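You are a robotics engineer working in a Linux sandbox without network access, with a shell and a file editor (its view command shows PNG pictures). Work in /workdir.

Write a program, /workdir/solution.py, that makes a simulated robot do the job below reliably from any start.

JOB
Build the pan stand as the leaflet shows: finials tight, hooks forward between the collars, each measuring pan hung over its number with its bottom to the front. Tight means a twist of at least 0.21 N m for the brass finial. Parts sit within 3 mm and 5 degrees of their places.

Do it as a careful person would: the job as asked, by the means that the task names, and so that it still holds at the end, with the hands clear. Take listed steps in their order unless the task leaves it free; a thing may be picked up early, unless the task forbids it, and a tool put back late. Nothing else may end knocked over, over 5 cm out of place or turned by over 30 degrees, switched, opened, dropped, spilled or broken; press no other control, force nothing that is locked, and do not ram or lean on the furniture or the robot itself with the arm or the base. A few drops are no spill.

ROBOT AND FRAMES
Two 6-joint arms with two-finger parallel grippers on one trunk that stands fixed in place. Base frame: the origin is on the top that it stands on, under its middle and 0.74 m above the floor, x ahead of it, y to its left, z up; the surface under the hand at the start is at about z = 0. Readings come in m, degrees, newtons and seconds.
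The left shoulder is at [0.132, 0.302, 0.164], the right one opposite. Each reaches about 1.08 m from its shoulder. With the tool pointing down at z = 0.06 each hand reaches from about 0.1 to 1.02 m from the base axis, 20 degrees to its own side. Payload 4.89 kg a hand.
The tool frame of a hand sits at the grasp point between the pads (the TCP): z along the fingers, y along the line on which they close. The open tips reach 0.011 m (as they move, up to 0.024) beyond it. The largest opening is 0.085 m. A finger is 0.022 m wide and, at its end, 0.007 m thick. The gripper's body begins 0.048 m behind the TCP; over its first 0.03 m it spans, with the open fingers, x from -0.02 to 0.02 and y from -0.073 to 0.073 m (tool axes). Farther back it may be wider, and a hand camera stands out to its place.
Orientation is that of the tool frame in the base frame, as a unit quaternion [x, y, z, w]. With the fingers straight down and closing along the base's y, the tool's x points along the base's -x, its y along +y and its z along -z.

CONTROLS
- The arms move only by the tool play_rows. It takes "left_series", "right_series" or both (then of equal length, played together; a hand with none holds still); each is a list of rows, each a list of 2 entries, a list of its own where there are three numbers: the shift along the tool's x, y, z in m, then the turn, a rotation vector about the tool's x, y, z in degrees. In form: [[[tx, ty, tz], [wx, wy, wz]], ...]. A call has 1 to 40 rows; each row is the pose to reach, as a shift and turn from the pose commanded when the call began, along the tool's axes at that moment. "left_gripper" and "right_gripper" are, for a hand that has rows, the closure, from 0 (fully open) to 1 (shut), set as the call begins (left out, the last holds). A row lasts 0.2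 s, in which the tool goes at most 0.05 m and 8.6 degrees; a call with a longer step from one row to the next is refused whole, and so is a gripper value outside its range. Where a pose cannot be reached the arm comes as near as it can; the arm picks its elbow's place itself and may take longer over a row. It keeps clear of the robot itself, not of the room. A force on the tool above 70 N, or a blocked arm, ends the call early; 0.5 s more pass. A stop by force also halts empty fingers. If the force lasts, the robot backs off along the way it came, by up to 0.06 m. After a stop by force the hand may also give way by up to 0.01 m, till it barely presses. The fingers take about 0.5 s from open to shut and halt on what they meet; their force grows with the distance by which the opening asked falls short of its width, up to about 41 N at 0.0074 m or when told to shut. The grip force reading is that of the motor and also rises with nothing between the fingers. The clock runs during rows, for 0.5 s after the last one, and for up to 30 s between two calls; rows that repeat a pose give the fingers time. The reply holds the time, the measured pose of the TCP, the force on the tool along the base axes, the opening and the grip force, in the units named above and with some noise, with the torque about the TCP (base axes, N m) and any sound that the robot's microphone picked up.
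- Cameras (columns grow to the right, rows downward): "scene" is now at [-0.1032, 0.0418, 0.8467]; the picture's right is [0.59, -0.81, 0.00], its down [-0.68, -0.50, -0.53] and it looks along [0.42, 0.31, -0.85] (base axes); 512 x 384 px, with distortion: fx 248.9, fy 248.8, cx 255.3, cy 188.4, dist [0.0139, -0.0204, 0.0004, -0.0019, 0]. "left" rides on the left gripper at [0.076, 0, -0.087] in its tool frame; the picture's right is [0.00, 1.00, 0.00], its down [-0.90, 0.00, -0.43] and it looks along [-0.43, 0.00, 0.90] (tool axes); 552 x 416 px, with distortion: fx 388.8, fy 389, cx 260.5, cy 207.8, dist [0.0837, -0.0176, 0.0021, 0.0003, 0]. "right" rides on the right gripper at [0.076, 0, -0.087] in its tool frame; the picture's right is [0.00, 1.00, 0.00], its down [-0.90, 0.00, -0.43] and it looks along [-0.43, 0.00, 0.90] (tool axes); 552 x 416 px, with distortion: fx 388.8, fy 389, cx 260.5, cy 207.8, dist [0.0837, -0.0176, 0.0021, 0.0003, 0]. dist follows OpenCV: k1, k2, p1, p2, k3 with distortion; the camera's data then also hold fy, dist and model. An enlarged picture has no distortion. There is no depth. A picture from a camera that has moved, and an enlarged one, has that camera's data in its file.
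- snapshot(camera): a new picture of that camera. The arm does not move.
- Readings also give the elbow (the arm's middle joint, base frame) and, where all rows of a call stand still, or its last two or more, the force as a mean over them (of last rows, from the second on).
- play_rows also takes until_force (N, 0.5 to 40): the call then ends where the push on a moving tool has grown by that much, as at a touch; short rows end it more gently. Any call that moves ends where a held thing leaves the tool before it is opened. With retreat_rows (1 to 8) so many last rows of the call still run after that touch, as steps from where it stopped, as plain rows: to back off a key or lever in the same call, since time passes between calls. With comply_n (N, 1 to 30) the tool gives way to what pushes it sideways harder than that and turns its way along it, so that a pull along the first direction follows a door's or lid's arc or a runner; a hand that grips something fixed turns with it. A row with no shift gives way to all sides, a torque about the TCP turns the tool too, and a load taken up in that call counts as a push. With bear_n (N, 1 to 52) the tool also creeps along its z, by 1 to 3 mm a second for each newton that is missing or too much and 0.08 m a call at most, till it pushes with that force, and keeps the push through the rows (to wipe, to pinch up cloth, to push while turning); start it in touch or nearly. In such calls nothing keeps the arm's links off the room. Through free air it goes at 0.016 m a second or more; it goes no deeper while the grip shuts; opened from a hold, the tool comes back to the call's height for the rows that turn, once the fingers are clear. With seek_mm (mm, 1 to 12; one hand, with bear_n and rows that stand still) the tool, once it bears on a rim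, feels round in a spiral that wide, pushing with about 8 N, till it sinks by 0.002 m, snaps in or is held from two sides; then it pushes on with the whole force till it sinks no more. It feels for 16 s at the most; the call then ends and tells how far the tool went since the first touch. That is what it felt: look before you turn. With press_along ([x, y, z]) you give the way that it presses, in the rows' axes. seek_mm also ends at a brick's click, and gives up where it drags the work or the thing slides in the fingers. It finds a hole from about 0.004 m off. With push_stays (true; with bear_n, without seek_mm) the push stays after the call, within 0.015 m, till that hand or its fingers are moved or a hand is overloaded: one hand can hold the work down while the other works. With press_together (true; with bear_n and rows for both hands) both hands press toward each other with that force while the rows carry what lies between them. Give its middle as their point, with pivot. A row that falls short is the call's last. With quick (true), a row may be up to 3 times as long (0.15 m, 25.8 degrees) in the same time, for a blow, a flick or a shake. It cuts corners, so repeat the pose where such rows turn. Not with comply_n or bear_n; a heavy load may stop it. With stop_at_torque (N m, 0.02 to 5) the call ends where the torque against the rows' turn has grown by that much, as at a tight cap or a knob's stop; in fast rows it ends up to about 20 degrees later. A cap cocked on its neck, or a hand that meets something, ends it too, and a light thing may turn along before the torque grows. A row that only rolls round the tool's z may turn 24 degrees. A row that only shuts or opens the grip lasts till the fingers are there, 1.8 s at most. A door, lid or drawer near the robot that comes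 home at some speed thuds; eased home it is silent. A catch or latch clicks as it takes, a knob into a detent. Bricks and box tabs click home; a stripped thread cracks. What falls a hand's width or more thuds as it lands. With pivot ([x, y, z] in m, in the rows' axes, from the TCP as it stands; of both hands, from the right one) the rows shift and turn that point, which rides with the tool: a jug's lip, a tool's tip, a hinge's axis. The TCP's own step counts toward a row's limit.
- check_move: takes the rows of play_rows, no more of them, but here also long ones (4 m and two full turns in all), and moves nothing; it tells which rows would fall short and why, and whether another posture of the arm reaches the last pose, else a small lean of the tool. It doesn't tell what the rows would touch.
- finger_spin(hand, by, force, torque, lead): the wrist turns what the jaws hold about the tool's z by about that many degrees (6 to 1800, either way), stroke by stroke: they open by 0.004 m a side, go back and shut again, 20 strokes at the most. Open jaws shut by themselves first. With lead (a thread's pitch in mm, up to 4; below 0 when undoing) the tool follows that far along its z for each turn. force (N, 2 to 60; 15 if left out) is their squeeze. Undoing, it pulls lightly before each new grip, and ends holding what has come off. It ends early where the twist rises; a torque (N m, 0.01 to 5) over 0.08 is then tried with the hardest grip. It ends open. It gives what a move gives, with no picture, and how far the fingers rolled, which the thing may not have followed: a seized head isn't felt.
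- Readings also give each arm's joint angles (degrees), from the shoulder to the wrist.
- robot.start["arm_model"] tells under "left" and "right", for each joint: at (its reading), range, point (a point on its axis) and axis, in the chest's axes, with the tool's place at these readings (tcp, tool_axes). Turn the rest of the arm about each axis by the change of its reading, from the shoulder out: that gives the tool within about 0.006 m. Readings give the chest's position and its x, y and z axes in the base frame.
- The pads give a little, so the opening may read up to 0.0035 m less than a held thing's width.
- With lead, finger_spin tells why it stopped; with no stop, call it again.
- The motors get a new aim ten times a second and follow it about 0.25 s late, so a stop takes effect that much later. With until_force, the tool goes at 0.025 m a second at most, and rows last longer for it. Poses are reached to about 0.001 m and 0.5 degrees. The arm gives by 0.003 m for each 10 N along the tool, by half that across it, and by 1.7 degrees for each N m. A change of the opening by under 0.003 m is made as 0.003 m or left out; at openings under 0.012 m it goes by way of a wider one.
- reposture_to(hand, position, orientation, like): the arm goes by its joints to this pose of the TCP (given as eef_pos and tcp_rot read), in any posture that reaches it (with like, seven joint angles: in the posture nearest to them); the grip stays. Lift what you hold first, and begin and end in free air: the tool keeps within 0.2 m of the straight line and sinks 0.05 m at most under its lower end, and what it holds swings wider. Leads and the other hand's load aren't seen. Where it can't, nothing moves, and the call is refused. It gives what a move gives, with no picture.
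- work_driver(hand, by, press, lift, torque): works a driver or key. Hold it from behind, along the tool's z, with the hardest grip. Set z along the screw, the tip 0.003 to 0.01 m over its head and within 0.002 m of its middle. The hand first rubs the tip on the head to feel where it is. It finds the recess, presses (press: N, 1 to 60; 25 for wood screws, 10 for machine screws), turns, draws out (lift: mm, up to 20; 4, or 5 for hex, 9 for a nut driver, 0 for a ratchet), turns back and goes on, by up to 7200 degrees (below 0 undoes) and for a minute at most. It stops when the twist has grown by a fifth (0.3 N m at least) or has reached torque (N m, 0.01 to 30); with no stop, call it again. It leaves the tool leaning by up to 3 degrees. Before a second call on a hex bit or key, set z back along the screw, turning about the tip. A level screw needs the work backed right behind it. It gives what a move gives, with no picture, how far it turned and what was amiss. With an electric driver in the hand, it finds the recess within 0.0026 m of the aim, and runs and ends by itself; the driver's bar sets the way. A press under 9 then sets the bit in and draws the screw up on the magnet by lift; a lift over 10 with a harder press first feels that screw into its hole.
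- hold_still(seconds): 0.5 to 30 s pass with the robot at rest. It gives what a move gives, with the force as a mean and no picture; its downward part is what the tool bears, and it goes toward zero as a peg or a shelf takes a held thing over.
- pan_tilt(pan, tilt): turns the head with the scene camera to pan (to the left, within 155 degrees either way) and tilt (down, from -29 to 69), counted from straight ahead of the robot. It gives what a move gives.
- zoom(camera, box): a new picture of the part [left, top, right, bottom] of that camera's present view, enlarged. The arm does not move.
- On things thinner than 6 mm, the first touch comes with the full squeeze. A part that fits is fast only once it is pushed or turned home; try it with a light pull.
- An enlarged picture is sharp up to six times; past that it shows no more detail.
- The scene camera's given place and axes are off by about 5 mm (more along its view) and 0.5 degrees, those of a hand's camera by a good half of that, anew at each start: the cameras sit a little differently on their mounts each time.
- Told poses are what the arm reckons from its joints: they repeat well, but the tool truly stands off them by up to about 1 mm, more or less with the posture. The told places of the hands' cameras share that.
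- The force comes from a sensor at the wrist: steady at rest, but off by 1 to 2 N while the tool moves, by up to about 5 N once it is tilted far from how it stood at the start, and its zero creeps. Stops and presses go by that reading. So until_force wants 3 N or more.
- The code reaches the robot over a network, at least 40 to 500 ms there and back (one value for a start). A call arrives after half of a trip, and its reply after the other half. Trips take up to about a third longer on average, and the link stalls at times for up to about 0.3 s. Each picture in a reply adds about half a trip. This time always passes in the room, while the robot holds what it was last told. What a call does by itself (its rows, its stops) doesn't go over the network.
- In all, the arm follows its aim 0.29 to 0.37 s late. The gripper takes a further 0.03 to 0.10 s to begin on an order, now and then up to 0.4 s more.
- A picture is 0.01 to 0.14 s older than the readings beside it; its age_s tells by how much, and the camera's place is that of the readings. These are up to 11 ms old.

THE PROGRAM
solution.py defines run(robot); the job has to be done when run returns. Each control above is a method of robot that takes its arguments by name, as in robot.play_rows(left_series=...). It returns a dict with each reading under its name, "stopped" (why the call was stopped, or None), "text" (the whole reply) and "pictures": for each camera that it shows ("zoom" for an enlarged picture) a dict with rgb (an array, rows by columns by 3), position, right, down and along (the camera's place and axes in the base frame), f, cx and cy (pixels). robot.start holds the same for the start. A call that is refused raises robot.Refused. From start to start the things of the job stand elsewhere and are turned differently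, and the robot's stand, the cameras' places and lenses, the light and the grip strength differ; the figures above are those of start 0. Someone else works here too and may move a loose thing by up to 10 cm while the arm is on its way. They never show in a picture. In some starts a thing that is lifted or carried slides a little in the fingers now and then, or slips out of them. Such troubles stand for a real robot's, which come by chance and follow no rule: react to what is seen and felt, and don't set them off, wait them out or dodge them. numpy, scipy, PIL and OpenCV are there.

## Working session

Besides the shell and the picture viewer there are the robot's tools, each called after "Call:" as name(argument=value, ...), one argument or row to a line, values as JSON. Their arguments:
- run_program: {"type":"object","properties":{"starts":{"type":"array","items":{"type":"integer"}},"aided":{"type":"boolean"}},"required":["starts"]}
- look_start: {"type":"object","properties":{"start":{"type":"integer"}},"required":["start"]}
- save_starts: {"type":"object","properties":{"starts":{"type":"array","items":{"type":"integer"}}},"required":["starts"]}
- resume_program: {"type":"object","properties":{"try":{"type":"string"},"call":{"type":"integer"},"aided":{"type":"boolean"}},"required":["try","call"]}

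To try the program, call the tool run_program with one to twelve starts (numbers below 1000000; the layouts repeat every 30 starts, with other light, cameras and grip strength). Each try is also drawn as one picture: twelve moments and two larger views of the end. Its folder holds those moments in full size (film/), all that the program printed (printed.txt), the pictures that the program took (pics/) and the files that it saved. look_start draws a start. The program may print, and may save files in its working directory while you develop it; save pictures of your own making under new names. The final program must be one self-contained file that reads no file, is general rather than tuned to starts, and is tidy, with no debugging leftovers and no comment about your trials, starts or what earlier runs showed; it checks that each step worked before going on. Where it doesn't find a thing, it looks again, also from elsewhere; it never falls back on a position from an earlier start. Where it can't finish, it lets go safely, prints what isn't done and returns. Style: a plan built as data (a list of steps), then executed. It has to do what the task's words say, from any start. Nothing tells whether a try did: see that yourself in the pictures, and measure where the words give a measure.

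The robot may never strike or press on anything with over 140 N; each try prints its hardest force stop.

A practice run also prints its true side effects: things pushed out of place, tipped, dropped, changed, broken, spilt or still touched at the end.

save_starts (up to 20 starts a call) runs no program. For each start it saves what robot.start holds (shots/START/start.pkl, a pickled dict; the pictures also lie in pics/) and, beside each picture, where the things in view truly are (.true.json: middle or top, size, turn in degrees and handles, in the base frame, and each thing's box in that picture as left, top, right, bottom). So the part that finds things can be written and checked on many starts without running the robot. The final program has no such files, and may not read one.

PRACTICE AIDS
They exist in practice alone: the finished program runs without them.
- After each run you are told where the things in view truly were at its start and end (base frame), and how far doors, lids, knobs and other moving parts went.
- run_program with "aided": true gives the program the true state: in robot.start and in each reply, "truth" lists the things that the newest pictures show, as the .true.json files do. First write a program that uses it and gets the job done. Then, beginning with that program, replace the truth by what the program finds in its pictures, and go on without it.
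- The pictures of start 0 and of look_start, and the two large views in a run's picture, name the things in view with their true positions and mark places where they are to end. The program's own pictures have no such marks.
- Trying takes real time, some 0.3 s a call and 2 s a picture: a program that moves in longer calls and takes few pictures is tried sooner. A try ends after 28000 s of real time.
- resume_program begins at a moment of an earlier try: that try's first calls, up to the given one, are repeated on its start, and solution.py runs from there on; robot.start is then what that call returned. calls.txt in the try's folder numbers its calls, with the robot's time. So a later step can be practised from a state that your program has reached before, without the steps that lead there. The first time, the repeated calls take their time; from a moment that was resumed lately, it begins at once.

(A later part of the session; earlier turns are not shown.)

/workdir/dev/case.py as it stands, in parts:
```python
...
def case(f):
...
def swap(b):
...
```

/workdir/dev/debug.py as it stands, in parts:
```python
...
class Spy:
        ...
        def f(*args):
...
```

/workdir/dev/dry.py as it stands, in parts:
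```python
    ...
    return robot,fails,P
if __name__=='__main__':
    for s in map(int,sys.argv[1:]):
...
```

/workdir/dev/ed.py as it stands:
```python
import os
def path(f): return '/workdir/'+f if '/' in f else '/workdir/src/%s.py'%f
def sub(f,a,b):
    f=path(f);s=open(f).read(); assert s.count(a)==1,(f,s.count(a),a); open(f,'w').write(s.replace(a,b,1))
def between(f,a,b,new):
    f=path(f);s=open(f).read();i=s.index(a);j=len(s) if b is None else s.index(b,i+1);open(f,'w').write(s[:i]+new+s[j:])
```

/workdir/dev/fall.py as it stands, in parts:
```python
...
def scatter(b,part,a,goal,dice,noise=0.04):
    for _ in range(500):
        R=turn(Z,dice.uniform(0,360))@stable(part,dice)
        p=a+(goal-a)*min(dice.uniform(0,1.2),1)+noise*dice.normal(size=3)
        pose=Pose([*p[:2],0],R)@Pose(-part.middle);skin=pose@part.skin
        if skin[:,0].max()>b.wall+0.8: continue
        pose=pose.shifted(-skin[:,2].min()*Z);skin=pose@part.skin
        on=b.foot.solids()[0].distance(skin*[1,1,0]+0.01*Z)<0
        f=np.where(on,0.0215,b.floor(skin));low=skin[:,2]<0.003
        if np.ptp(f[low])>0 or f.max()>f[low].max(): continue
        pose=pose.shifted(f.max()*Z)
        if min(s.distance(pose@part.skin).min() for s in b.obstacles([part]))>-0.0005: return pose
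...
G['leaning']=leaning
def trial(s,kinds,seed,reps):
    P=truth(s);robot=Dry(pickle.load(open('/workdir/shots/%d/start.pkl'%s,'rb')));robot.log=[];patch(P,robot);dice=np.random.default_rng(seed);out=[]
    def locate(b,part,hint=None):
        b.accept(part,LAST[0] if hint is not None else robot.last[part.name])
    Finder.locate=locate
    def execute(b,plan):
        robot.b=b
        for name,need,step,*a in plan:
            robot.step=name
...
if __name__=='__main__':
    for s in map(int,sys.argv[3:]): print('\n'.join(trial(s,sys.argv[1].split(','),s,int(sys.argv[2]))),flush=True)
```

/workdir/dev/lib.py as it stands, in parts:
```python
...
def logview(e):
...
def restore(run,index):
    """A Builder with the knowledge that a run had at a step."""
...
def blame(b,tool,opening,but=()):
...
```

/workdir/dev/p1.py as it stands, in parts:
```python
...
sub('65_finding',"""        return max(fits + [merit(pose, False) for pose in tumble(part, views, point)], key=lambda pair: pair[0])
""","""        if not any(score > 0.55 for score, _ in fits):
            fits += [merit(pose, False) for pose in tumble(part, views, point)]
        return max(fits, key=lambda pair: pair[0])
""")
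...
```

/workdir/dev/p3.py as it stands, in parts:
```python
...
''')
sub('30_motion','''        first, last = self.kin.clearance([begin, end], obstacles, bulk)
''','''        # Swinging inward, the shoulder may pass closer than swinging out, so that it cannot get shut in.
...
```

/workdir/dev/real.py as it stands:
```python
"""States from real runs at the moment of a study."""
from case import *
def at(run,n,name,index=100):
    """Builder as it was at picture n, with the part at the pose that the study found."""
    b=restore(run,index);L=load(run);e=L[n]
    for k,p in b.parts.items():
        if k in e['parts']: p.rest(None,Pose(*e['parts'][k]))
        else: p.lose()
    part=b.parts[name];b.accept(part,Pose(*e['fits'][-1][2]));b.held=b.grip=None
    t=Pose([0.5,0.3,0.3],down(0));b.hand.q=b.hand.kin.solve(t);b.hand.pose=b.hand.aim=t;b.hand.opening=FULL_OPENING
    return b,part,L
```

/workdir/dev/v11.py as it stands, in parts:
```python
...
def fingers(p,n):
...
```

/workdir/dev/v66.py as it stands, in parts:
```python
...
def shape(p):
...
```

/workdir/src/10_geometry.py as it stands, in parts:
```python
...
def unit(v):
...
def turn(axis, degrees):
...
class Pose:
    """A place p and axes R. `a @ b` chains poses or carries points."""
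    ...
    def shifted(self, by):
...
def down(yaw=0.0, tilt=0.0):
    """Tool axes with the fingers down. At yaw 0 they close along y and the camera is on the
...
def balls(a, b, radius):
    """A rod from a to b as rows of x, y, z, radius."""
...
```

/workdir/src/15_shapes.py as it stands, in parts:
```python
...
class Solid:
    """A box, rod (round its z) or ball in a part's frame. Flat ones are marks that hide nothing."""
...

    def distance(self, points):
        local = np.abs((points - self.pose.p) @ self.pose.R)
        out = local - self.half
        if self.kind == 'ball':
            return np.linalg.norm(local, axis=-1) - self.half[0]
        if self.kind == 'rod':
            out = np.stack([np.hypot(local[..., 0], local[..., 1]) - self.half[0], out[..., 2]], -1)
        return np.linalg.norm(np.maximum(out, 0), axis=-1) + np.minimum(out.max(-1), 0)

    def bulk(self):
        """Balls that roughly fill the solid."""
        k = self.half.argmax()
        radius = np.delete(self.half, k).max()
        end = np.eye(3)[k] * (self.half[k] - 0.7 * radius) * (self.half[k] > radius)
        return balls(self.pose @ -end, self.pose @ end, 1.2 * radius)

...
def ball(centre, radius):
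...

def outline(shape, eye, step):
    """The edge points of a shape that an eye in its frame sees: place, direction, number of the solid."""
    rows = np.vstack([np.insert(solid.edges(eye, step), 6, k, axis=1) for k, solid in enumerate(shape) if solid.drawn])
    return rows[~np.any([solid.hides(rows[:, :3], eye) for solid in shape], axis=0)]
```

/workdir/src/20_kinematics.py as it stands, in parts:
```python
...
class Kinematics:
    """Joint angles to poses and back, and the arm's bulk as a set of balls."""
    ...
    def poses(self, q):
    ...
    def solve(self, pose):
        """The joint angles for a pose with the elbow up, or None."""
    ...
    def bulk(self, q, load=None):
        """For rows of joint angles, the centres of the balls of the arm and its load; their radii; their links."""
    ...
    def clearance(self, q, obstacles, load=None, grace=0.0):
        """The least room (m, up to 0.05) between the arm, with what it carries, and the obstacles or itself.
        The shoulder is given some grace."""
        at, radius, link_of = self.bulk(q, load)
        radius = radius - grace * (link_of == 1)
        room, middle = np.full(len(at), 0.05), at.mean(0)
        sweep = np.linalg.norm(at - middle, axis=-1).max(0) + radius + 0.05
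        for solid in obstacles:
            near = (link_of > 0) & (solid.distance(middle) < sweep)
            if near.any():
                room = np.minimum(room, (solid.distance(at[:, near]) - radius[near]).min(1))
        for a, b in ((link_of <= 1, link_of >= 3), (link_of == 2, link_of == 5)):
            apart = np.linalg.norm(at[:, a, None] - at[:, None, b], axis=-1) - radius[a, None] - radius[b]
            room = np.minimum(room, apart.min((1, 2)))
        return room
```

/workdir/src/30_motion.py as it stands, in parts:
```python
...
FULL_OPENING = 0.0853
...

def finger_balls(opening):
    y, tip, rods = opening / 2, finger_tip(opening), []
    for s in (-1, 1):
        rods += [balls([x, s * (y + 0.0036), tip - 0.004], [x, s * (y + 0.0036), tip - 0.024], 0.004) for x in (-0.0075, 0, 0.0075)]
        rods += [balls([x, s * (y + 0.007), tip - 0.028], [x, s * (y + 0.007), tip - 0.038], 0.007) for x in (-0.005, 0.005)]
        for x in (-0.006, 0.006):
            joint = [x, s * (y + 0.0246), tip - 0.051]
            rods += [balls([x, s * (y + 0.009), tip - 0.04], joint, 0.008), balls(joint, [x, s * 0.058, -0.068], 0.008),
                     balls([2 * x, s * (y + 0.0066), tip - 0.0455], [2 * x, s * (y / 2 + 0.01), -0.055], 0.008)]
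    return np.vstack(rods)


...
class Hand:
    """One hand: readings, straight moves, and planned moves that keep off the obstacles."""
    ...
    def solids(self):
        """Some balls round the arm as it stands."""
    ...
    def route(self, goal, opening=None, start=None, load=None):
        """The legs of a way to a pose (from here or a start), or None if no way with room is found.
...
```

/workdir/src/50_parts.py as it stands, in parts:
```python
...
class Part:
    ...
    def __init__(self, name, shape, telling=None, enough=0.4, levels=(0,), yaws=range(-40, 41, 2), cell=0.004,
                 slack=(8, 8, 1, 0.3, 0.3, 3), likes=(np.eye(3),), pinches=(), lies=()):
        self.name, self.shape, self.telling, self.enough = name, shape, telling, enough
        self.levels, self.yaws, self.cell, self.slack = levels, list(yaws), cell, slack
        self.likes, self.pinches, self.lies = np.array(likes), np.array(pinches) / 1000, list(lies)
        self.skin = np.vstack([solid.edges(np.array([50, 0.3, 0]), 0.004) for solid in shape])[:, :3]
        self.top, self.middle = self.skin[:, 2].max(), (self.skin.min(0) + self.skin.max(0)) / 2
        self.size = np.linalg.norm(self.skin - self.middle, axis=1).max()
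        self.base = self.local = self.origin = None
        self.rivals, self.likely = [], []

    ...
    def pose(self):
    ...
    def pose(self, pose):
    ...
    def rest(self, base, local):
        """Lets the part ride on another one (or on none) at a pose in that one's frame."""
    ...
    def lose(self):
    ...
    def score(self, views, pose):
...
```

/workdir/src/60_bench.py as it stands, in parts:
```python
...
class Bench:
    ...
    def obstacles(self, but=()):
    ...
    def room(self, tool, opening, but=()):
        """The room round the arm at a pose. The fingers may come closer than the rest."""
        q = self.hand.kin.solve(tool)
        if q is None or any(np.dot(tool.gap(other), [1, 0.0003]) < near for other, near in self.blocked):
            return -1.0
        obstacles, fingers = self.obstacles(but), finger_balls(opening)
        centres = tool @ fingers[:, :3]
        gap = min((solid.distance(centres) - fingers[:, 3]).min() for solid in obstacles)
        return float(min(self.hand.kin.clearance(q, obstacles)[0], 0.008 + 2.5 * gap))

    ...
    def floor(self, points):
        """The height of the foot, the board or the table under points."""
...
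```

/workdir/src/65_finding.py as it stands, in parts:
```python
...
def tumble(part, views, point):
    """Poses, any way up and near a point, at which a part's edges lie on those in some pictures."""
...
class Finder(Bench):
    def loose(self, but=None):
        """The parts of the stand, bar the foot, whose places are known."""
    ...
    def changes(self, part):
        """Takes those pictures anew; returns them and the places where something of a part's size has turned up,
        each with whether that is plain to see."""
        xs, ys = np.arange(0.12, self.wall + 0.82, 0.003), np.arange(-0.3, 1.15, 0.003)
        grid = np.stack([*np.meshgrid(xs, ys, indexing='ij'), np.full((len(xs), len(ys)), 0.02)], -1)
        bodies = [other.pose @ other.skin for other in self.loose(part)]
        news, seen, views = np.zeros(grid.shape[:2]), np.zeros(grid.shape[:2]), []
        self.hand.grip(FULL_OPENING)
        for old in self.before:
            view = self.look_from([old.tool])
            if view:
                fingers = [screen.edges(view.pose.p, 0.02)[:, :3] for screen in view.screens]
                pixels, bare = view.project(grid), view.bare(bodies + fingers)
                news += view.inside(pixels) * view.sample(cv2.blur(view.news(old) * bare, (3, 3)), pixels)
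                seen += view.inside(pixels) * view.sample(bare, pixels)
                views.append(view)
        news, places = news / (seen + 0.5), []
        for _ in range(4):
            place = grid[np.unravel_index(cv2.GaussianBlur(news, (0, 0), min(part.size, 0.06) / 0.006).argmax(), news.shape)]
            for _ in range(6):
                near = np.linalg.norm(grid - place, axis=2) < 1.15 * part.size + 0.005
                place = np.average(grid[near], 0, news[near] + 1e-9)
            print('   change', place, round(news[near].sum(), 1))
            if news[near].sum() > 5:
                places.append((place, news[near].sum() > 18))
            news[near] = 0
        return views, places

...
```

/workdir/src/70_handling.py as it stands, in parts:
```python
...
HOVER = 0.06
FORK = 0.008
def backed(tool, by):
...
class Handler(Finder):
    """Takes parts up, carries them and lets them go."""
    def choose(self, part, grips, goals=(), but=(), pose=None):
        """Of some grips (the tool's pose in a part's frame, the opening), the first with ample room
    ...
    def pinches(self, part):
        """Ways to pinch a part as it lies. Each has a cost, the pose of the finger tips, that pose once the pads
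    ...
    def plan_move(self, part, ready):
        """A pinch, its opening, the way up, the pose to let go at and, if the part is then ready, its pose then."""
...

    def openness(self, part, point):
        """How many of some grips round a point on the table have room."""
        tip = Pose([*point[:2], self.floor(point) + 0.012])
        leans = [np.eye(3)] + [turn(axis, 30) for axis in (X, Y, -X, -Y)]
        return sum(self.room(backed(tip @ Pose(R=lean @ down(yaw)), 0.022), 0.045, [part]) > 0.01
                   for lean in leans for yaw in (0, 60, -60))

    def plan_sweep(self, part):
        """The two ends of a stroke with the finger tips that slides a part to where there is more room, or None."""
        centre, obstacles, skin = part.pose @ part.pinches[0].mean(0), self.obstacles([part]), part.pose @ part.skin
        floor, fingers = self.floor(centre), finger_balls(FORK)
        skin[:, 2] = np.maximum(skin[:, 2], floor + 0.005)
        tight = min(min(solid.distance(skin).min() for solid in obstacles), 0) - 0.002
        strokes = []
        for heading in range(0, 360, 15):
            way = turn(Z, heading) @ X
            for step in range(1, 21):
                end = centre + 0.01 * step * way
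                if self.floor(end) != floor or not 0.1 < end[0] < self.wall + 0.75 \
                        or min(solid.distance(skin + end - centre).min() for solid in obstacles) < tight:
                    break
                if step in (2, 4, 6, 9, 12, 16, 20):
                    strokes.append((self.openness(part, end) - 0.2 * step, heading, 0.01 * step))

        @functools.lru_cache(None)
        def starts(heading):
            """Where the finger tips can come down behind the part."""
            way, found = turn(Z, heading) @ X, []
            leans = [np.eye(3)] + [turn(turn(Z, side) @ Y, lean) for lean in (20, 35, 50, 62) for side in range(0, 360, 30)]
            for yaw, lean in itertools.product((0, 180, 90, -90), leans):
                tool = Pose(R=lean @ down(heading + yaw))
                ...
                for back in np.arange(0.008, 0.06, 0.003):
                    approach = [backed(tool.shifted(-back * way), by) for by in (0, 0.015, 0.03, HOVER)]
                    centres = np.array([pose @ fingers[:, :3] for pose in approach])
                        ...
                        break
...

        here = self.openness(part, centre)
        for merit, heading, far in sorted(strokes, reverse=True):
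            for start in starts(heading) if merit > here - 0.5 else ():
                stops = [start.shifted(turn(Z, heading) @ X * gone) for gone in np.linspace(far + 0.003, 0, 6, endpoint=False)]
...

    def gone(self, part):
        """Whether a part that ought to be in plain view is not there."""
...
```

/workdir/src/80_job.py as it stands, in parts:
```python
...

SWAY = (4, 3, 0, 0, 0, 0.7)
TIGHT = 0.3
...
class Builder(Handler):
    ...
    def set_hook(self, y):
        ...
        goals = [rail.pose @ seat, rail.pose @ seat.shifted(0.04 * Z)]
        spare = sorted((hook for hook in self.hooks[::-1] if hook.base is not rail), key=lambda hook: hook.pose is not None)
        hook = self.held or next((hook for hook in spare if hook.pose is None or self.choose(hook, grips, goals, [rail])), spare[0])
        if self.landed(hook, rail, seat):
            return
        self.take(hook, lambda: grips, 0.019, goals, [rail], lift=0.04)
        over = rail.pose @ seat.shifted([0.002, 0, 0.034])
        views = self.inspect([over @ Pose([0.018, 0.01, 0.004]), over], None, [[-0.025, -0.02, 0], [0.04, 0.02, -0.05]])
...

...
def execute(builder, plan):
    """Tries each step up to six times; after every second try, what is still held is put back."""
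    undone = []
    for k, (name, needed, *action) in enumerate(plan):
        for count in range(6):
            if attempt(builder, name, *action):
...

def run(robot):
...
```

```bash
cd /workdir/dev; grep -n "\.distance(" ../src/*.py | cut -c1-200; sed -n 1,19p ../src/10_geometry.py
```

```text
../src/20_kinematics.py:103:            near = (link_of > 0) & (solid.distance(middle) < sweep)
../src/20_kinematics.py:105:                room = np.minimum(room, (solid.distance(at[:, near]) - radius[near]).min(1))
../src/40_vision.py:61:        far = max(min(solid.distance(eye) for solid in shape), 0.05)
../src/60_bench.py:38:        gap = min((solid.distance(centres) - fingers[:, 3]).min() for solid in obstacles)
../src/60_bench.py:82:        return np.max([(slab.pose.p[2] + slab.half[2]) * (slab.distance(points * [1, 1, 0] + 0.006 * Z) < 0) for slab in slabs], axis=0)
../src/65_finding.py:92:            gap = min(solid.distance(pose @ part.skin).min() for solid in self.obstacles([part]))
../src/70_handling.py:112:            return min((solid.distance(tool @ bulk[:, :3]) - bulk[:, 3]).min() for solid in part.solids())
../src/70_handling.py:137:                gap = min(solid.distance(skin * [1, 1, 0] + 0.03 * Z).min() for solid in obstacles)
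../src/70_handling.py:216:        tight = min(min(solid.distance(skin).min() for solid in obstacles), 0) - 0.002
../src/70_handling.py:223:                        or min(solid.distance(skin + end - centre).min() for solid in obstacles) < tight:
../src/70_handling.py:241:                    if min((solid.distance(centres) - fingers[:, 3]).min() for solid in part.solids()) > 0.002:
import functools
import itertools

import cv2
import numpy as np
from scipy.spatial.transform import Rotation

X, Y, Z = np.eye(3)


class Trouble(Exception):
    """A step did not work out."""


class Slipped(Trouble):
    """What the hand held has left it."""


# ---------------------------------------------------------------- geometry
```

```bash
cd /workdir/dev; python3 - <<'E'
from ed import *
between('15_shapes','    def distance(self, points):','    def bulk(self):','')
sub('15_shapes','def outline(shape, eye, step):','''def distances(solids, points):
    """For each of some solids, how far each of some points lies outside it."""
    kind = np.array([solid.kind for solid in solids])
    p, R, half = (np.array(column) for column in zip(*((solid.pose.p, solid.pose.R, solid.half) for solid in solids)))
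    x, y, z = np.abs(R.transpose(0, 2, 1) @ (np.reshape(points, (-1, 3)).T - p[..., None])).transpose(1, 0, 2)
    box, sphere = (kind == 'box')[:, None], (kind == 'ball')[:, None]
    out = np.array([np.sqrt(x * x + y * y * ~box + z * z * sphere), y * box, z * ~sphere]) - half.T[..., None]
    far = np.sqrt((np.maximum(out, 0) ** 2).sum(0)) + np.minimum(out.max(0), 0)
    return far.reshape(len(solids), *np.shape(points)[:-1])


def leeway(solids, points, radii=0.0):
    """The least gap between some solids and some points or balls."""
    return (distances(solids, points) - radii).min()


def outline(shape, eye, step):''')
between('20_kinematics','        for solid in obstacles:\n','        for a, b in ((link_of','''        near = (distances(obstacles, middle) < sweep) & (link_of > 0)
        for k in np.flatnonzero(near.any(1)):
            room = np.minimum(room, (distances([obstacles[k]], at[:, near[k]])[0] - radius[near[k]]).min(1))
''')
sub('40_vision','min(solid.distance(eye) for solid in shape)','leeway(shape, eye)')
sub('60_bench','''        centres = tool @ fingers[:, :3]
        gap = min((solid.distance(centres) - fingers[:, 3]).min() for solid in obstacles)
''','''        near = list(itertools.compress(obstacles, distances(obstacles, tool.p) < 0.14))
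        gap = leeway(near + obstacles[:1], tool @ fingers[:, :3], fingers[:, 3])
''')
sub('60_bench','''        return np.max([(slab.pose.p[2] + slab.half[2]) * (slab.distance(points * [1, 1, 0] + 0.006 * Z) < 0) for slab in slabs], axis=0)''',
'''        under = distances(slabs, points * [1, 1, 0] + 0.006 * Z) < 0
        return (under.T * [slab.pose.p[2] + slab.half[2] for slab in slabs]).T.max(0)''')
sub('65_finding','min(solid.distance(pose @ part.skin).min() for solid in self.obstacles([part]))','leeway(self.obstacles([part]), pose @ part.skin)')
sub('70_handling','min((solid.distance(tool @ bulk[:, :3]) - bulk[:, 3]).min() for solid in part.solids())','leeway(part.solids(), tool @ bulk[:, :3], bulk[:, 3])')
sub('70_handling','min(solid.distance(skin * [1, 1, 0] + 0.03 * Z).min() for solid in obstacles)','leeway(obstacles, skin * [1, 1, 0] + 0.03 * Z)')
sub('70_handling','min(min(solid.distance(skin).min() for solid in obstacles), 0)','min(leeway(obstacles, skin), 0)')
sub('70_handling','''        or min(solid.distance(skin + end - centre).min() for solid in obstacles) < tight''','''        or leeway(obstacles, skin + end - centre) < tight''')
sub('70_handling','min((solid.distance(centres) - fingers[:, 3]).min() for solid in part.solids()) > 0.002','leeway(part.solids(), centres, fingers[:, 3]) > 0.002')
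sub('30_motion','def finger_balls(opening):','@functools.lru_cache(256)\ndef finger_balls(opening):')
sub('70_handling','''        leans = [np.eye(3)] + [turn(axis, 30) for axis in (X, Y, -X, -Y)]
        return sum(self.room(backed(tip @ Pose(R=lean @ down(yaw)), 0.022), 0.045, [part]) > 0.01
                   for lean in leans for yaw in (0, 60, -60))
''','''        leans = [np.eye(3)] + [turn(turn(Z, side) @ Y, 33) for side in range(0, 360, 45)]
        return sum(self.room(backed(tip @ Pose(R=lean @ down(yaw)), 0.022), 0.04, [part]) > 0.01
                   for lean in leans for yaw in range(0, 360, 90))
''')
E
cat >> lib.py <<'E'
Solid.distance=lambda s,p:distances([s],p)[0]
_cl=Kinematics.clearance
Kinematics.clearance=lambda k,q,obs,*a,**kw:_cl(k,q,obs or [ball([9000,0,0],1)],*a,**kw)
E
python3 - <<'E'
from real import *
import cProfile,pstats
b,part,L=at('041_start184',92,'finial 1')
T=Pose([0.45,0.2,0.05],down(0,20))
t=time.time()
for _ in range(100): r=b.room(T,0.04,[part])
print((time.time()-t)*10,'ms',len(b.obstacles()),r)
cProfile.run('for _ in range(100): b.room(T,0.04,[part])','/tmp/p');pstats.Stats('/tmp/p').sort_stats('cumtime').print_stats(8)
print([b.openness(part,np.array([x,0.21,0])) for x in np.arange(0.2,0.56,0.02)])
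print(b.floor(np.array([[.35,.4,0],[.4,0.06,0],[.1,0,0]])),b.floor(np.array([.35,.4,0])))
E
```

```text
1.4327096939086914 ms 141 0.03466432093168216
Sun Dec 27 16:17:44 2026    /tmp/p

         196303 function calls (189703 primitive calls) in 0.194 seconds

   Ordered by: cumulative time
   List reduced from 104 to 8 due to restriction <8>

   ncalls  tottime  percall  cumtime  percall filename:lineno(function)
        1    0.000    0.000    0.195    0.195 {built-in method builtins.exec}
        1    0.001    0.001    0.195    0.195 <string>:1(<module>)
      100    0.001    0.000    0.194    0.002 /workdir/src/60_bench.py:31(room)
      100    0.000    0.000    0.083    0.001 /workdir/dev/lib.py:115(<lambda>)
      100    0.008    0.000    0.082    0.001 /workdir/src/20_kinematics.py:95(clearance)
      500    0.053    0.000    0.077    0.000 /workdir/src/15_shapes.py:105(distances)
      100    0.002    0.000    0.063    0.001 /workdir/src/60_bench.py:27(obstacles)
     1600    0.005    0.000    0.061    0.000 /workdir/src/50_parts.py:82(solids)


[6, 6, 5, 5, 0, 0, 0, 0, 0, 0, 0, 0, 0, 0, 0, 3, 7, 6]
[0.021 0.012 0.   ] 0.0215
```

```bash
cd /workdir/dev; python3 - <<'E'
from real import *
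b,part,L=at('041_start184',92,'finial 1')
for x in (0.42,0.46):
  tip=Pose([x,0.21,0.012])
  for side in (None,0,45,-45,-90):
    lean=np.eye(3) if side is None else turn(turn(Z,side)@Y,33)
    print(x,side,[blame(b,backed(tip@Pose(R=lean@down(yaw)),0.022),0.04,[part]) for yaw in range(0,360,90)])
E
```

```text
0.42 None ['rail -27, post 1 -7', 'rail -27, post 1 -7', 'rail -27, post 1 -7', 'rail -27, post 1 -7']
0.42 0 ['f rail board -11, f hook board 13', 'f foot 27', 'unreachable', 'f foot 27']
0.42 45 ['f rail board -19, post 1 11', 'f foot 3, rail 13', 'unreachable', 'f foot 3, rail 13']
0.42 -45 ['f hook board 1, finial 2 10', 'f hook board 10, hook board 10', 'f hook board 1, finial 2 10', 'f hook board 10, hook board 10']
0.42 -90 ['f hook 4 -21, rail -12', 'f hook board -37, hook 3 -16', 'f hook 4 -21, rail -12', 'f hook board -37, rail -12']
0.46 None ['rail -17, post 1 -9', 'rail -17, post 1 -9', 'rail -17, post 1 -9', 'rail -17, post 1 -9']
0.46 0 ['f rail board -11, f hook board 13', '', 'unreachable', '']
0.46 45 ['f rail board -25', 'f rail board 26', 'unreachable', 'f rail board 26']
0.46 -45 ['f hook board 2, finial 2 3', 'finial 2 29', 'f hook board 2, finial 2 3', '']
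0.46 -90 ['f hook board -4, finial 2 -2', 'hook board -8, f hook board -6', 'f hook board -4, finial 2 -2', 'hook board -8, f hook board -6']
```

```bash
cd /workdir/dev; python3 - <<'E'
from ed import *
between('70_handling','    def openness(self','    def plan_sweep(','''    def openness(self, part, pose):
        """A figure for how easily a part could be taken at a pose: the gap round it, and the ways to it that have room."""
        centre = pose @ part.pinches[0].mean(0)
        floor, leans = self.floor(centre), [np.eye(3)] + [turn(turn(Z, side) @ Y, 33) for side in range(0, 360, 45)]
        tools = [backed(Pose([*centre[:2], floor + 0.025], lean @ down(yaw)), 0.022) for lean in leans for yaw in range(0, 360, 90)]
        gap = leeway(self.obstacles([part]), pose @ part.skin * [1, 1, 0] + (floor + 0.011) * Z)
        return 300 * max(gap, 0) + 2 * np.sqrt(sum(self.room(tool, 0.04, [part]) > 0.01 for tool in tools))

''')
sub('70_handling','self.openness(part, end) - 0.2 * step','self.openness(part, part.pose.shifted(end - centre)) - 0.1 * step')
sub('70_handling','here = self.openness(part, centre)','here = self.openness(part, part.pose)')
sub('70_handling','if merit > here - 0.5 else ()','if merit > here - 0.3 else ()')
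E
python3 - <<'E'
from real import *
b,part,L=at('041_start184',92,'finial 1')
print([round(b.openness(part,part.pose.shifted(x*X)),1) for x in np.arange(-0.14,0.2,0.02)])
for who in range(2):
    t0=time.time();p=b.plan_sweep(part);print(b.hand.name,p and (p[0],p[0].R[:,2],p[1].p-p[0].p),round(time.time()-t0));swap(b)
E
```

```text
[np.float64(10.2), np.float64(9.9), np.float64(9.6), np.float64(9.6), np.float64(4.7), np.float64(4.1), np.float64(4.1), np.float64(4.1), np.float64(4.0), np.float64(3.4), np.float64(4.0), np.float64(7.8), np.float64(9.5), np.float64(8.7), np.float64(9.3), np.float64(11.8), np.float64(11.8)]
left ([307.4 207.1  28.7] mm [ -88.48    9.85 -162.5 ] deg, array([ 0.296,  0.171, -0.94 ]), array([0.023, 0.   , 0.   ])) 4
right None 4
```

```bash
cd /workdir/dev; python3 - <<'E'
from ed import *
between('70_handling','    def plan_sweep(','    def gone(','''    def strokes(self, part, heading, far):
        """Strokes with the finger tips that slide a part toward a heading as far as there is room, or as is asked."""
        centre, way, fingers = part.pose @ part.pinches[0].mean(0), turn(Z, heading) @ X, finger_balls(FORK)
        leans = [np.eye(3)] + [turn(turn(Z, side) @ Y, lean) for lean in (20, 35, 50, 62) for side in range(0, 360, 30)]

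        def roomy(tool):
            return self.room(tool, FORK, [part]) > 0.011

        for yaw, lean in itertools.product((0, 180, 90, -90), leans):
            tool = Pose(R=lean @ down(heading + yaw))
            tips = np.array(sorted(tool @ fingers[:, :3], key=lambda tip: tip[2])[:6])
            tool = tool.shifted([*(centre - tips.mean(0))[:2], self.floor(centre) + 0.0065 - tips[0, 2]])
            for back in np.arange(0.008, 0.06, 0.003):
                descent = [backed(tool.shifted(-back * way), by) for by in (0, 0.015, 0.03, HOVER)]
                if leeway(part.solids(), [pose @ fingers[:, :3] for pose in descent], fingers[:, 3]) > 0.002:
                    stops = (descent[0].shifted(gone * way) for gone in np.arange(0.013, far + 0.004, 0.01))
                    stops = list(itertools.takewhile(roomy, stops))[1:] if all(map(roomy, descent)) else []
                    yield from [(descent[0], stop) for stop in stops[-3:] if roomy(backed(stop, HOVER))][-1:]
                    break

    def plan_sweep(self, part):
        """The two ends of a stroke that brings a part to, or at least toward, a place with more room; or None."""
        centre, obstacles, skin = part.pose @ part.pinches[0].mean(0), self.obstacles([part]), part.pose @ part.skin
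        floor, goals = self.floor(centre), []
        skin[:, 2] = np.maximum(skin[:, 2], floor + 0.005)
        tight = min(leeway(obstacles, skin), 0) - 0.002

        def passable(shift):
            return self.floor(centre + shift) == floor and 0.1 < (centre + shift)[0] < self.wall + 0.75 \\
                and leeway(obstacles, skin + shift) > tight

        for heading in range(0, 360, 15):
            shifts = list(itertools.takewhile(passable, np.outer(np.arange(1, 21) / 100, turn(Z, heading) @ X)))[1::2]
            ends = [(self.openness(part, part.pose.shifted(shift)), np.linalg.norm(shift)) for shift in shifts]
            goals += sorted((merit - 12 * far, heading, far) for merit, far in ends)[-1:]
        best, plan = self.openness(part, part.pose) + 0.3, None
        for merit, heading, far in sorted(goals, reverse=True):
            for start, end in self.strokes(part, heading, far) if merit > best else ():
                worth = merit - 25 * (far + 0.003 - start.gap(end)[0])
                if worth > best + 0.01 and self.hand.route(backed(start, HOVER), FORK):
                    best, plan = worth, (start, end)
        return plan

''')
E
cat > t5.py <<'E'
from real import *
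def rescue(b,part,n=6):
    out=[]
    for k in range(n):
        for who in range(2):
            t0=time.time();p=b.plan_move(part,lambda pose:False);s=None if p else b.plan_sweep(part);name=b.hand.name[0]
            if who: swap(b)
            if p or s: break
            if not who: swap(b)
        if p: return out+['%s move'%name],True
        if not s: return out,False
        d=s[1].p-s[0].p;d-=0.003*unit(d);part.pose=part.pose.shifted(d);out.append('%s sweep %s z%s %.0fs'%(name,np.round(d[:2]*1000),np.round(s[0].R[:,2],1),time.time()-t0))
    return out,False
if __name__=='__main__':
    b,part,L=at('041_start184',92,'finial 1');print(rescue(b,part))
    b=restore('041_start176',102)
    hook=b.parts['hook 4'];b.held=b.grip=None
    t=Pose([0.5,0.3,0.3],down(0));b.hand.q=b.hand.kin.solve(t);b.hand.pose=b.hand.aim=t;b.hand.opening=FULL_OPENING
    for yaw in range(0,360,90):
        R=turn(Z,yaw)@turn(X,90);P=Pose([0.156,0.398,0.007],R)@Pose(-hook.middle);hook.rest(None,P);print(yaw,rescue(b,hook))
E
python3 t5.py
```

```text
(['l sweep [60.  0.] z[ 0.5  0.3 -0.8] 14s', 'l move'], True)
0 ([], False)
90 ([], False)
180 ([], False)
270 ([], False)
```

```bash
cd /workdir/dev; python3 - <<'E'
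from ed import *
sub('dev/fall.py',"p=a+(goal-a)*min(dice.uniform(0,1.2),1)+noise*dice.normal(size=3)","k=part.name[:4];p=a+(goal+0.1*X*(k in('hook','fini') and dice.uniform()<0.5)-a)*min(dice.uniform(0,1.2),1)+{'hook':0.055,'fini':0.06}.get(k,noise)*dice.normal(size=3)-0.05*X*(k=='hook')")
sub('dev/fall.py',"def trial(","""_sweep=Handler.sweep
def sweep(b,part,*a):
    LAST[0]=_sweep(b,part,*a);b.robot.moves.append(b.hand.name[0]);return LAST[0]
Handler.sweep=sweep
def trial(""")
E
grep -n "res='ok'" -A6 fall.py | cut -c1-420 | tail -4; (python3 fall.py hook,fini 3 0 2 4 6 8 10 12 14 > /tmp/f1.txt 2>&1 &) ; timeout 560 python3 fall.py hook,fini 3 1 3 5 7 9 11 13 15 > /tmp/f2.txt 2>&1; cat /tmp/f1.txt /tmp/f2.txt | wc -l;  cat /tmp/f1.txt /tmp/f2.txt | grep -v ': ok' | cut -c1-200
```

```text
55-                    rel=b.foot.pose.inv()@(pose@part.middle)
56-                    out.append('%d %-9s up %s rel %s x-wall %.2f: %s moves %s worst %.0f %s %.0fs'%(s,name,np.round(pose.R[2],1),np.round(rel*1000),(pose@part.middle)[0]-b.wall,res,''.join(m[0] for m in robot.moves),robot.worst[0]*1000,robot.worst[1][len(name):][:60],time.time()-t))
57-                    if res!='ok': pickle.dump(dict(s=s,name=name,part=pname,pose=(pose.p,pose.R),now=part.pose and (part.pose.p,part.pose.R),parts={n:(p.pose.p,p.pose.R) for n,p in b.parts.items() if p.pose is not None},fixtures=[(f.kind,f.pose.p,f.pose.R,f.half,f.drawn) for f in b.fixtures],wall=b.wall),open('/tmp/fall_%d_%d_%d.pkl'%(s,seed,len(out)),'wb'));out[-1]+=' #%d'%len(out)
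58-                    for n,p in b.parts.items(): p.base,p.local=keep[n]
38
3 hook 4    up [-0.8  0.  -0.5] rel [-38.  78.  32.] x-wall 0.54: there is no room to take the hook 1 moves  worst 30  24s #16
/workdir/src/70_handling.py:312: UserWarning: Gimbal lock detected. Setting third angle to zero since it is not possible to uniquely determine all angles.
  return lambda: action(part, *plan)
```

```bash
cat /tmp/f1.txt /tmp/f2.txt | cut -c1-150 | awk '{print}' | head -40; pgrep -af fall.py
```

```text
1 finial 1  up [-0. -0.  1.] rel [  73. -380.   28.] x-wall 0.70: ok moves  worst 13  0s
1 finial 1  up [-0. -0.  1.] rel [  -5. -388.   28.] x-wall 0.63: ok moves L worst 13  3s
1 finial 1  up [-0. -0.  1.] rel [  36. -348.   28.] x-wall 0.66: ok moves L worst 13  4s
1 finial 2  up [ 0. -0.  1.] rel [193.  -1.  16.] x-wall 0.77: ok moves L worst 13  5s
1 finial 2  up [-0.9  0.5  0. ] rel [198. -13.  13.] x-wall 0.78: ok moves L worst 14  6s
1 finial 2  up [-0.8 -0.1 -0.6] rel [81. 85. 10.] x-wall 0.65: ok moves LL worst 14  11s
1 hook 1    up [-0.  0. -1.] rel [ -76. -392.   36.] x-wall 0.56: ok moves LL worst 15  7s
1 hook 1    up [0. 1. 0.] rel [165. -80.   7.] x-wall 0.75: ok moves L worst 21  4s
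1 hook 1    up [ 0. -1.  0.] rel [  53. -130.   28.] x-wall 0.65: ok moves LL worst 11  8s
1 hook 2    up [ 1. -0. -0.] rel [ -73. -345.   34.] x-wall 0.55: ok moves L worst 11  4s
1 hook 2    up [-0. -1.  0.] rel [-101. -172.    7.] x-wall 0.50: ok moves lLL worst 11  68s
1 hook 2    up [-0.  1.  0.] rel [ -65. -241.   19.] x-wall 0.55: ok moves L worst 12  5s
1 hook 3    up [0. 1. 0.] rel [ 13. 100.  28.] x-wall 0.58: ok moves LL worst 14  9s
1 hook 3    up [0. 1. 0.] rel [-26.  13.  28.] x-wall 0.55: ok moves LL worst 13  15s
1 hook 3    up [-0.  1.  0.] rel [ -21. -321.   19.] x-wall 0.60: ok moves L worst 14  7s
1 hook 4    up [-0. -1.  0.] rel [109.  10.  19.] x-wall 0.68: ok moves L worst 13  4s
1 hook 4    up [0. 1. 0.] rel [ 36. 100.  28.] x-wall 0.60: ok moves LL worst 12  9s
1 hook 4    up [ 0. -0. -1.] rel [ 94. 150.  24.] x-wall 0.65: ok moves LL worst 12  13s
3 finial 1  up [ 0.8  0.1 -0.6] rel [  21. -132.   31.] x-wall 0.61: ok moves LL worst 13  9s
3 finial 1  up [-0.8 -0.1 -0.6] rel [  62. -290.   21.] x-wall 0.66: ok moves LL worst 9  16s
3 finial 1  up [-0.8  0.1 -0.6] rel [  12. -380.   21.] x-wall 0.62: ok moves lL worst 14  41s
3 finial 2  up [-0. -0.  1.] rel [ 48. -75.  37.] x-wall 0.64: ok moves L worst 12  3s
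3 finial 2  up [ 0.8  0.1 -0.6] rel [ 173. -172.   10.] x-wall 0.77: ok moves LL worst 13  11s
3 finial 2  up [-0. -0.  1.] rel [ 116. -324.   28.] x-wall 0.72: ok moves L worst 17  3s
3 hook 1    up [0. 1. 0.] rel [-105. -176.    7.] x-wall 0.49: ok moves L worst 13  3s
3 hook 1    up [-0.  1.  0.] rel [ -63. -357.   19.] x-wall 0.54: ok moves L worst 10  4s
3 hook 1    up [ 0. -1.  0.] rel [  25. -310.   19.] x-wall 0.63: ok moves LL worst 14  22s
3 hook 2    up [-0. -1.  0.] rel [  12. -407.   19.] x-wall 0.62: ok moves L worst 13  8s
3 hook 2    up [-0.  1.  0.] rel [  38. -323.   19.] x-wall 0.64: ok moves L worst 11  5s
3 hook 2    up [ 1.  0. -0.] rel [-143.  -20.   22.] x-wall 0.44: ok moves LL worst 11  19s
3 hook 3    up [-0. -0. -1.] rel [ -46. -313.   36.] x-wall 0.55: ok moves LL worst 8  6s
3 hook 3    up [-0. -1.  0.] rel [ 19. -95.  28.] x-wall 0.61: ok moves L worst 11  4s
3 hook 3    up [ 0.8 -0.   0.6] rel [-35. -59.  33.] x-wall 0.55: ok moves LL worst 5  <lambda>/move/line f hook 1 4, hook 3 5 10s
3 hook 4    up [-0.8  0.  -0.5] rel [-38.  78.  32.] x-wall 0.54: there is no room to take the hook 1 moves  worst 30  24s #16
3 hook 4    up [-0. -1.  0.] rel [86. 92. 19.] x-wall 0.67: ok moves L worst 13  5s
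3 hook 4    up [-0. -1.  0.] rel [-122. -202.    7.] x-wall 0.47: ok moves LL worst 13  12s
/workdir/src/70_handling.py:312: UserWarning: Gimbal lock detected. Setting third angle to zero since it is not possible to uniquely determine all ang
  return lambda: action(part, *plan)
```

```bash
cd /workdir/dev; python3 - <<'E'
from real import *
b,part,L=at('041_start182',126,'hook 1');part.lose()
views=[logview(L[n]) for n in (126,127,128)]
screens=[solid for other in b.loose(part) for solid in other.solids()] + b.parts['hook board'].solids()[1:]
for v in views: v.screens+=screens
for z in (0.02,0.034,0.045,0.06):
    t=time.time();P=tumble(part,views,np.array([0.386,0.394,z]));print(z,[(round(part.score(views,p),2),np.round(p@part.middle*1000),round(leeway(b.obstacles([part]),p@part.skin)*1000,1)) for p in P[:2]],round(time.time()-t))
E
cat /tmp/f1.txt | cut -c1-150
```

```text
0.02 [(0.27, array([410., 421.,   9.]), np.float64(-17.2)), (0.26, array([384., 375.,  41.]), np.float64(-10.7))] 17
0.034 [(0.48, array([386., 385.,  53.]), np.float64(0.9)), (0.32, array([409., 419.,  35.]), np.float64(-10.6))] 18
0.045 [(0.48, array([386., 385.,  53.]), np.float64(0.9)), (0.32, array([386., 385.,  51.]), np.float64(-0.9))] 19
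0.06 [(0.48, array([386., 385.,  53.]), np.float64(0.9)), (0.47, array([387., 385.,  54.]), np.float64(0.9))] 20
```

```bash
cd /workdir/dev; python3 - <<'E'
from ed import *
sub('65_finding','''        grid = np.stack([*np.meshgrid(xs, ys, indexing='ij'), np.full((len(xs), len(ys)), 0.02)], -1)
''','''        grid = np.stack(np.meshgrid(xs, ys, [0], indexing='ij'), -1)[:, :, 0]
        grid[..., 2] = self.floor(grid) + 0.013
''')
sub('65_finding','''        if not any(score > 0.55 for score, _ in fits):
            fits += [merit(pose, False) for pose in tumble(part, views, point)]
''','''        for rise, enough in ((0, 0.55), (0.025, 0.4)):
            if not any(score > enough for score, _ in fits):
                fits += [merit(pose, False) for pose in tumble(part, views, point + rise * Z)]
''')
sub('80_job','''        spare = sorted((hook for hook in self.hooks[::-1] if hook.base is not rail), key=lambda hook: hook.pose is not None)
        hook = self.held or next((hook for hook in spare if hook.pose is None or self.choose(hook, grips, goals, [rail])), spare[0])
''','''        spare = sorted((hook for hook in self.hooks[::-1] if hook.base is not rail),
                       key=lambda hook: (hook.tries // TRIES, hook.pose is not None))
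        hook = self.held or next((hook for hook in spare if hook.tries < TRIES
                                  and (hook.pose is None or self.choose(hook, grips, goals, [rail]))), spare[0])
        hook.tries += 1
''')
sub('80_job','SWAY = (4','TRIES = 6\nSWAY = (4')
sub('80_job','"""Tries each step up to six times; after','"""Tries each step several times; after')
sub('80_job','for count in range(6):','for count in range(TRIES):')
sub('50_parts','self.rivals, self.likely = [], []','self.rivals, self.likely, self.tries = [], [], 0')
E
python3 - <<'E'
from real import *
b,part,L=at('041_start182',126,'hook 1')
xs, ys = np.arange(0.12, b.wall + 0.82, 0.003), np.arange(-0.3, 1.15, 0.003)
grid = np.stack(np.meshgrid(xs, ys, [0], indexing='ij'), -1)[:, :, 0];grid[...,2]=b.floor(grid)+0.013;print(grid.shape,grid.dtype,np.unique(grid[...,2]))
E
cat /tmp/f1.txt | cut -c1-150
```

```text
(159, 484, 3) float64 [0.013 0.025 0.034]
```

```bash
cd /workdir/dev; cat /tmp/f1.txt; pkill -f fall.py; python3 - <<'E'
from ed import *
sub('dev/fall.py',"                    for n,p in b.parts.items(): p.base,p.local=keep[n]\n","                    print(out[-1],file=sys.__stdout__,flush=True)\n                    for n,p in b.parts.items(): p.base,p.local=keep[n]\n")
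sub('dev/fall.py',"print('\\n'.join(trial(s,sys.argv[1].split(','),s,int(sys.argv[2]))),flush=True)","trial(s,sys.argv[1].split(','),s,int(sys.argv[2]))")
E
(python3 fall.py hook,fini 3 5 7 9 11 13 15 > /tmp/f2.txt 2>&1 &) ; timeout 300 python3 fall.py hook,fini 3 0 2 4 6 | cut -c1-170
```

```text
0 finial 1  up [ 0.8 -0.1 -0.6] rel [ 119. -323.   21.] x-wall 0.70: ok moves L worst 13  5s
0 finial 1  up [-0.8  0.1 -0.6] rel [  72. -325.   21.] x-wall 0.66: ok moves LL worst 9  12s
0 finial 1  up [ 0. -0.  1.] rel [ 130. -408.   28.] x-wall 0.72: ok moves  worst 13  0s
0 finial 2  up [-0.  0.  1.] rel [127. 170.  28.] x-wall 0.71: ok moves L worst 13  3s
0 finial 2  up [ 0.8  0.1 -0.6] rel [197.  10.  10.] x-wall 0.78: ok moves L worst 14  6s
0 finial 2  up [ 0.8 -0.1 -0.6] rel [ 140. -192.   10.] x-wall 0.73: ok moves L worst 15  8s
0 hook 1    up [ 1. -0.  0.] rel [  47. -121.   44.] x-wall 0.63: ok moves LL worst 12  9s
0 hook 1    up [0. 1. 0.] rel [ -85. -234.   19.] x-wall 0.50: ok moves LL worst 12  7s
0 hook 1    up [ 1. -0.  0.] rel [   3. -346.   34.] x-wall 0.59: ok moves LL worst 12  10s
```

```bash
cd /workdir/dev; cat /tmp/f2.txt | cut -c1-150 | grep -v "ok moves L* worst"; wc -l /tmp/f2.txt; cat > t6.py <<'E'
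import faulthandler;faulthandler.dump_traceback_later(150,exit=True)
from fall import *
_ps=Handler.plan_sweep
def ps(b,part):
    t=time.time();r=_ps(b,part);print('sweep',b.hand.name,np.round(part.pose@part.middle*1000),r and (np.round((r[1].p-r[0].p)*1000),r[0].R[:,2]),round(time.time()-t),b.foot.pose.p,file=sys.__stdout__,flush=True);return r
Handler.plan_sweep=ps
trial(0,['hook','fini'],0,3)
E
python3 t6.py 2>&1 | tail -25 | cut -c1-170
```

```text
/workdir/src/70_handling.py:312: UserWarning: Gimbal lock detected. Setting third angle to zero since it is not possible to uniquely determine all ang
  return lambda: action(part, *plan)
5 hook 2    up [-0.  1.  0.] rel [-94. -26.   7.] x-wall 0.49: there is no room to take the hook 1 moves  worst 23  40s #10
5 hook 2    up [0. 1. 0.] rel [  13. -263.   19.] x-wall 0.60: ok moves lLL worst 14  38s
33 /tmp/f2.txt
0 hook 1    up [0. 1. 0.] rel [ -85. -234.   19.] x-wall 0.50: ok moves LL worst 12  7s
0 hook 1    up [ 1. -0.  0.] rel [   3. -346.   34.] x-wall 0.59: ok moves LL worst 12  8s
Timeout (0:02:30)!
Thread 0x00007f0dd42e3780 (most recent call first):
  File "/workdir/src/20_kinematics.py", line 106 in clearance
  File "/workdir/dev/lib.py", line 115 in <lambda>
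  File "/workdir/src/30_motion.py", line 140 in leg
  File "/workdir/src/30_motion.py", line 144 in <genexpr>
  File "/workdir/src/30_motion.py", line 144 in route
  File "/workdir/src/70_handling.py", line 186 in <genexpr>
  File "/workdir/src/70_handling.py", line 185 in carries
  File "/workdir/src/70_handling.py", line 198 in plan_move
  File "/workdir/dev/dry.py", line 62 in plan_move
  File "/workdir/src/70_handling.py", line 309 in <lambda>
  File "/workdir/src/70_handling.py", line 310 in plan_rescue
  File "/workdir/src/70_handling.py", line 330 in rearrange
  File "/workdir/src/70_handling.py", line 60 in reach
  File "/workdir/dev/dry.py", line 69 in reach
  File "/workdir/src/70_handling.py", line 85 in take
  File "/workdir/src/80_job.py", line 304 in set_hook
  File "/workdir/dev/fall.py", line 53 in execute
  File "/workdir/src/80_job.py", line 420 in run
  File "/workdir/dev/fall.py", line 63 in trial
  File "/workdir/dev/t6.py", line 7 in <module>
```

```bash
cd /workdir/dev; cat > t6.py <<'E'
from fall import *
_r=Hand.route;N=[0]
def route(h,goal,opening=None,start=None,load=None):
    t=time.time();r=_r(h,goal,opening,start,load)
    if time.time()-t>3:
        print('route',h.name,start or h.pose,'->',goal,bool(r),round(time.time()-t),file=sys.__stdout__,flush=True);N[0]+=1
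        b=h.robot.b;part=b.held
        if N[0]==1 and part: pickle.dump(dict(s=0,name='x',part=part.name,pose=(part.pose.p,part.pose.R),parts={n:(p.pose.p,p.pose.R) for n,p in b.parts.items() if p.pose is not None},fixtures=[(f.kind,f.pose.p,f.pose.R,f.half,f.drawn) for f in b.fixtures],wall=b.wall),open('/tmp/fall_slow.pkl','wb'));print(part.pose,b.foot.pose,file=sys.__stdout__)
        if N[0]>3: os._exit(0)
    return r
Hand.route=route
trial(0,['hook','fini'],0,3)
E
python3 t6.py 2>&1 | tail -6 | cut -c1-200;  cat /tmp/f2.txt | cut -c1-150 | grep -v "ok moves L* worst"; wc -l /tmp/f2.txt
```

```text
0 hook 1    up [ 1. -0.  0.] rel [   3. -346.   34.] x-wall 0.59: ok moves LL worst 12  10s
route left [271.7 419.7  60.2] mm [-145.18  -11.   -179.99] deg -> [510.4  36.7  72.1] mm [-180.    -11.16  180.  ] deg False 9
[273.7 421.1   6.9] mm [-55.17  -0.01 -89.84] deg [372. 407.   0.] mm [0. 0. 0.] deg
route left [278.  424.1  76.5] mm [-145.18  -11.   -179.99] deg -> [510.4  36.7  72.1] mm [-180.    -11.16  180.  ] deg False 8
route left [271.7 419.7  60.2] mm [-145.18  -11.   -179.99] deg -> [506.5  36.7  75.4] mm [-180.    0.  180.] deg False 8
route left [278.  424.1  76.5] mm [-145.18  -11.   -179.99] deg -> [506.5  36.7  75.4] mm [-180.    0.  180.] deg False 8
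/workdir/src/70_handling.py:312: UserWarning: Gimbal lock detected. Setting third angle to zero since it is not possible to uniquely determine all ang
  return lambda: action(part, *plan)
5 hook 2    up [-0.  1.  0.] rel [-94. -26.   7.] x-wall 0.49: there is no room to take the hook 1 moves  worst 23  40s #10
5 hook 2    up [0. 1. 0.] rel [  13. -263.   19.] x-wall 0.60: ok moves lLL worst 14  38s
9 finial 1  up [-0.8  0.1 -0.6] rel [ -78. -163.   10.] x-wall 0.51: ok moves lLL worst 11  54s
9 hook 2    up [-0. -1.  0.] rel [  48. -408.   19.] x-wall 0.63: ok moves lL worst 13  54s
48 /tmp/f2.txt
```

```bash
cd /workdir/dev; python3 - <<'E'
from case import *
b,part,S=case('slow');h=b.hand
T=Pose([0.2717,0.4197,0.0602],Rotation.from_euler('ZYX',[-145.18,-11,-179.99],degrees=True).as_matrix())
G=Pose([0.5104,0.0367,0.0721],Rotation.from_euler('ZYX',[-180,-11.16,180],degrees=True).as_matrix())
b.held=part
for s in (None,G):
    legs=h.route(T,0.02,s)
    print(legs and [(h.kin.poses(l[1])[0],np.round(l[1])) for l in legs])
print(h.kin.solve(T),h.kin.solve(G))
for z in (0.06,0.12,0.2,0.26,0.3,0.34,0.4): print(z,blame(b,Pose([*T.p[:2],z],T.R),0.02))
for y in (0.35,0.3,0.25,0.2,0.1): print(y,[blame(b,Pose([x,y,0.1],T.R),0.02) for x in (0.2,0.27)])
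E
```

```text
None
None
[-38.252 -30.288 153.402 112.133  90.645  -3.37 ] [ 25.3    26.379  97.345 113.611  85.255  24.88 ]
0.06 self 16, fix0 16
0.12 fix3 20
0.2 fix3 5
0.26 fix3 5
0.3 fix3 9
0.34 fix3 14
0.4 fix2 17, fix3 27
0.35 ['fix3 -83, self -39', 'fix3 -9, rail 26']
0.3 ['fix3 -108, self -23', 'fix3 -5, hook 4 25']
0.25 ['fix3 -80, self 23', 'fix3 20, finial 1 23']
0.2 ['fix3 -44', 'finial 1 26']
0.1 ['', '']
```

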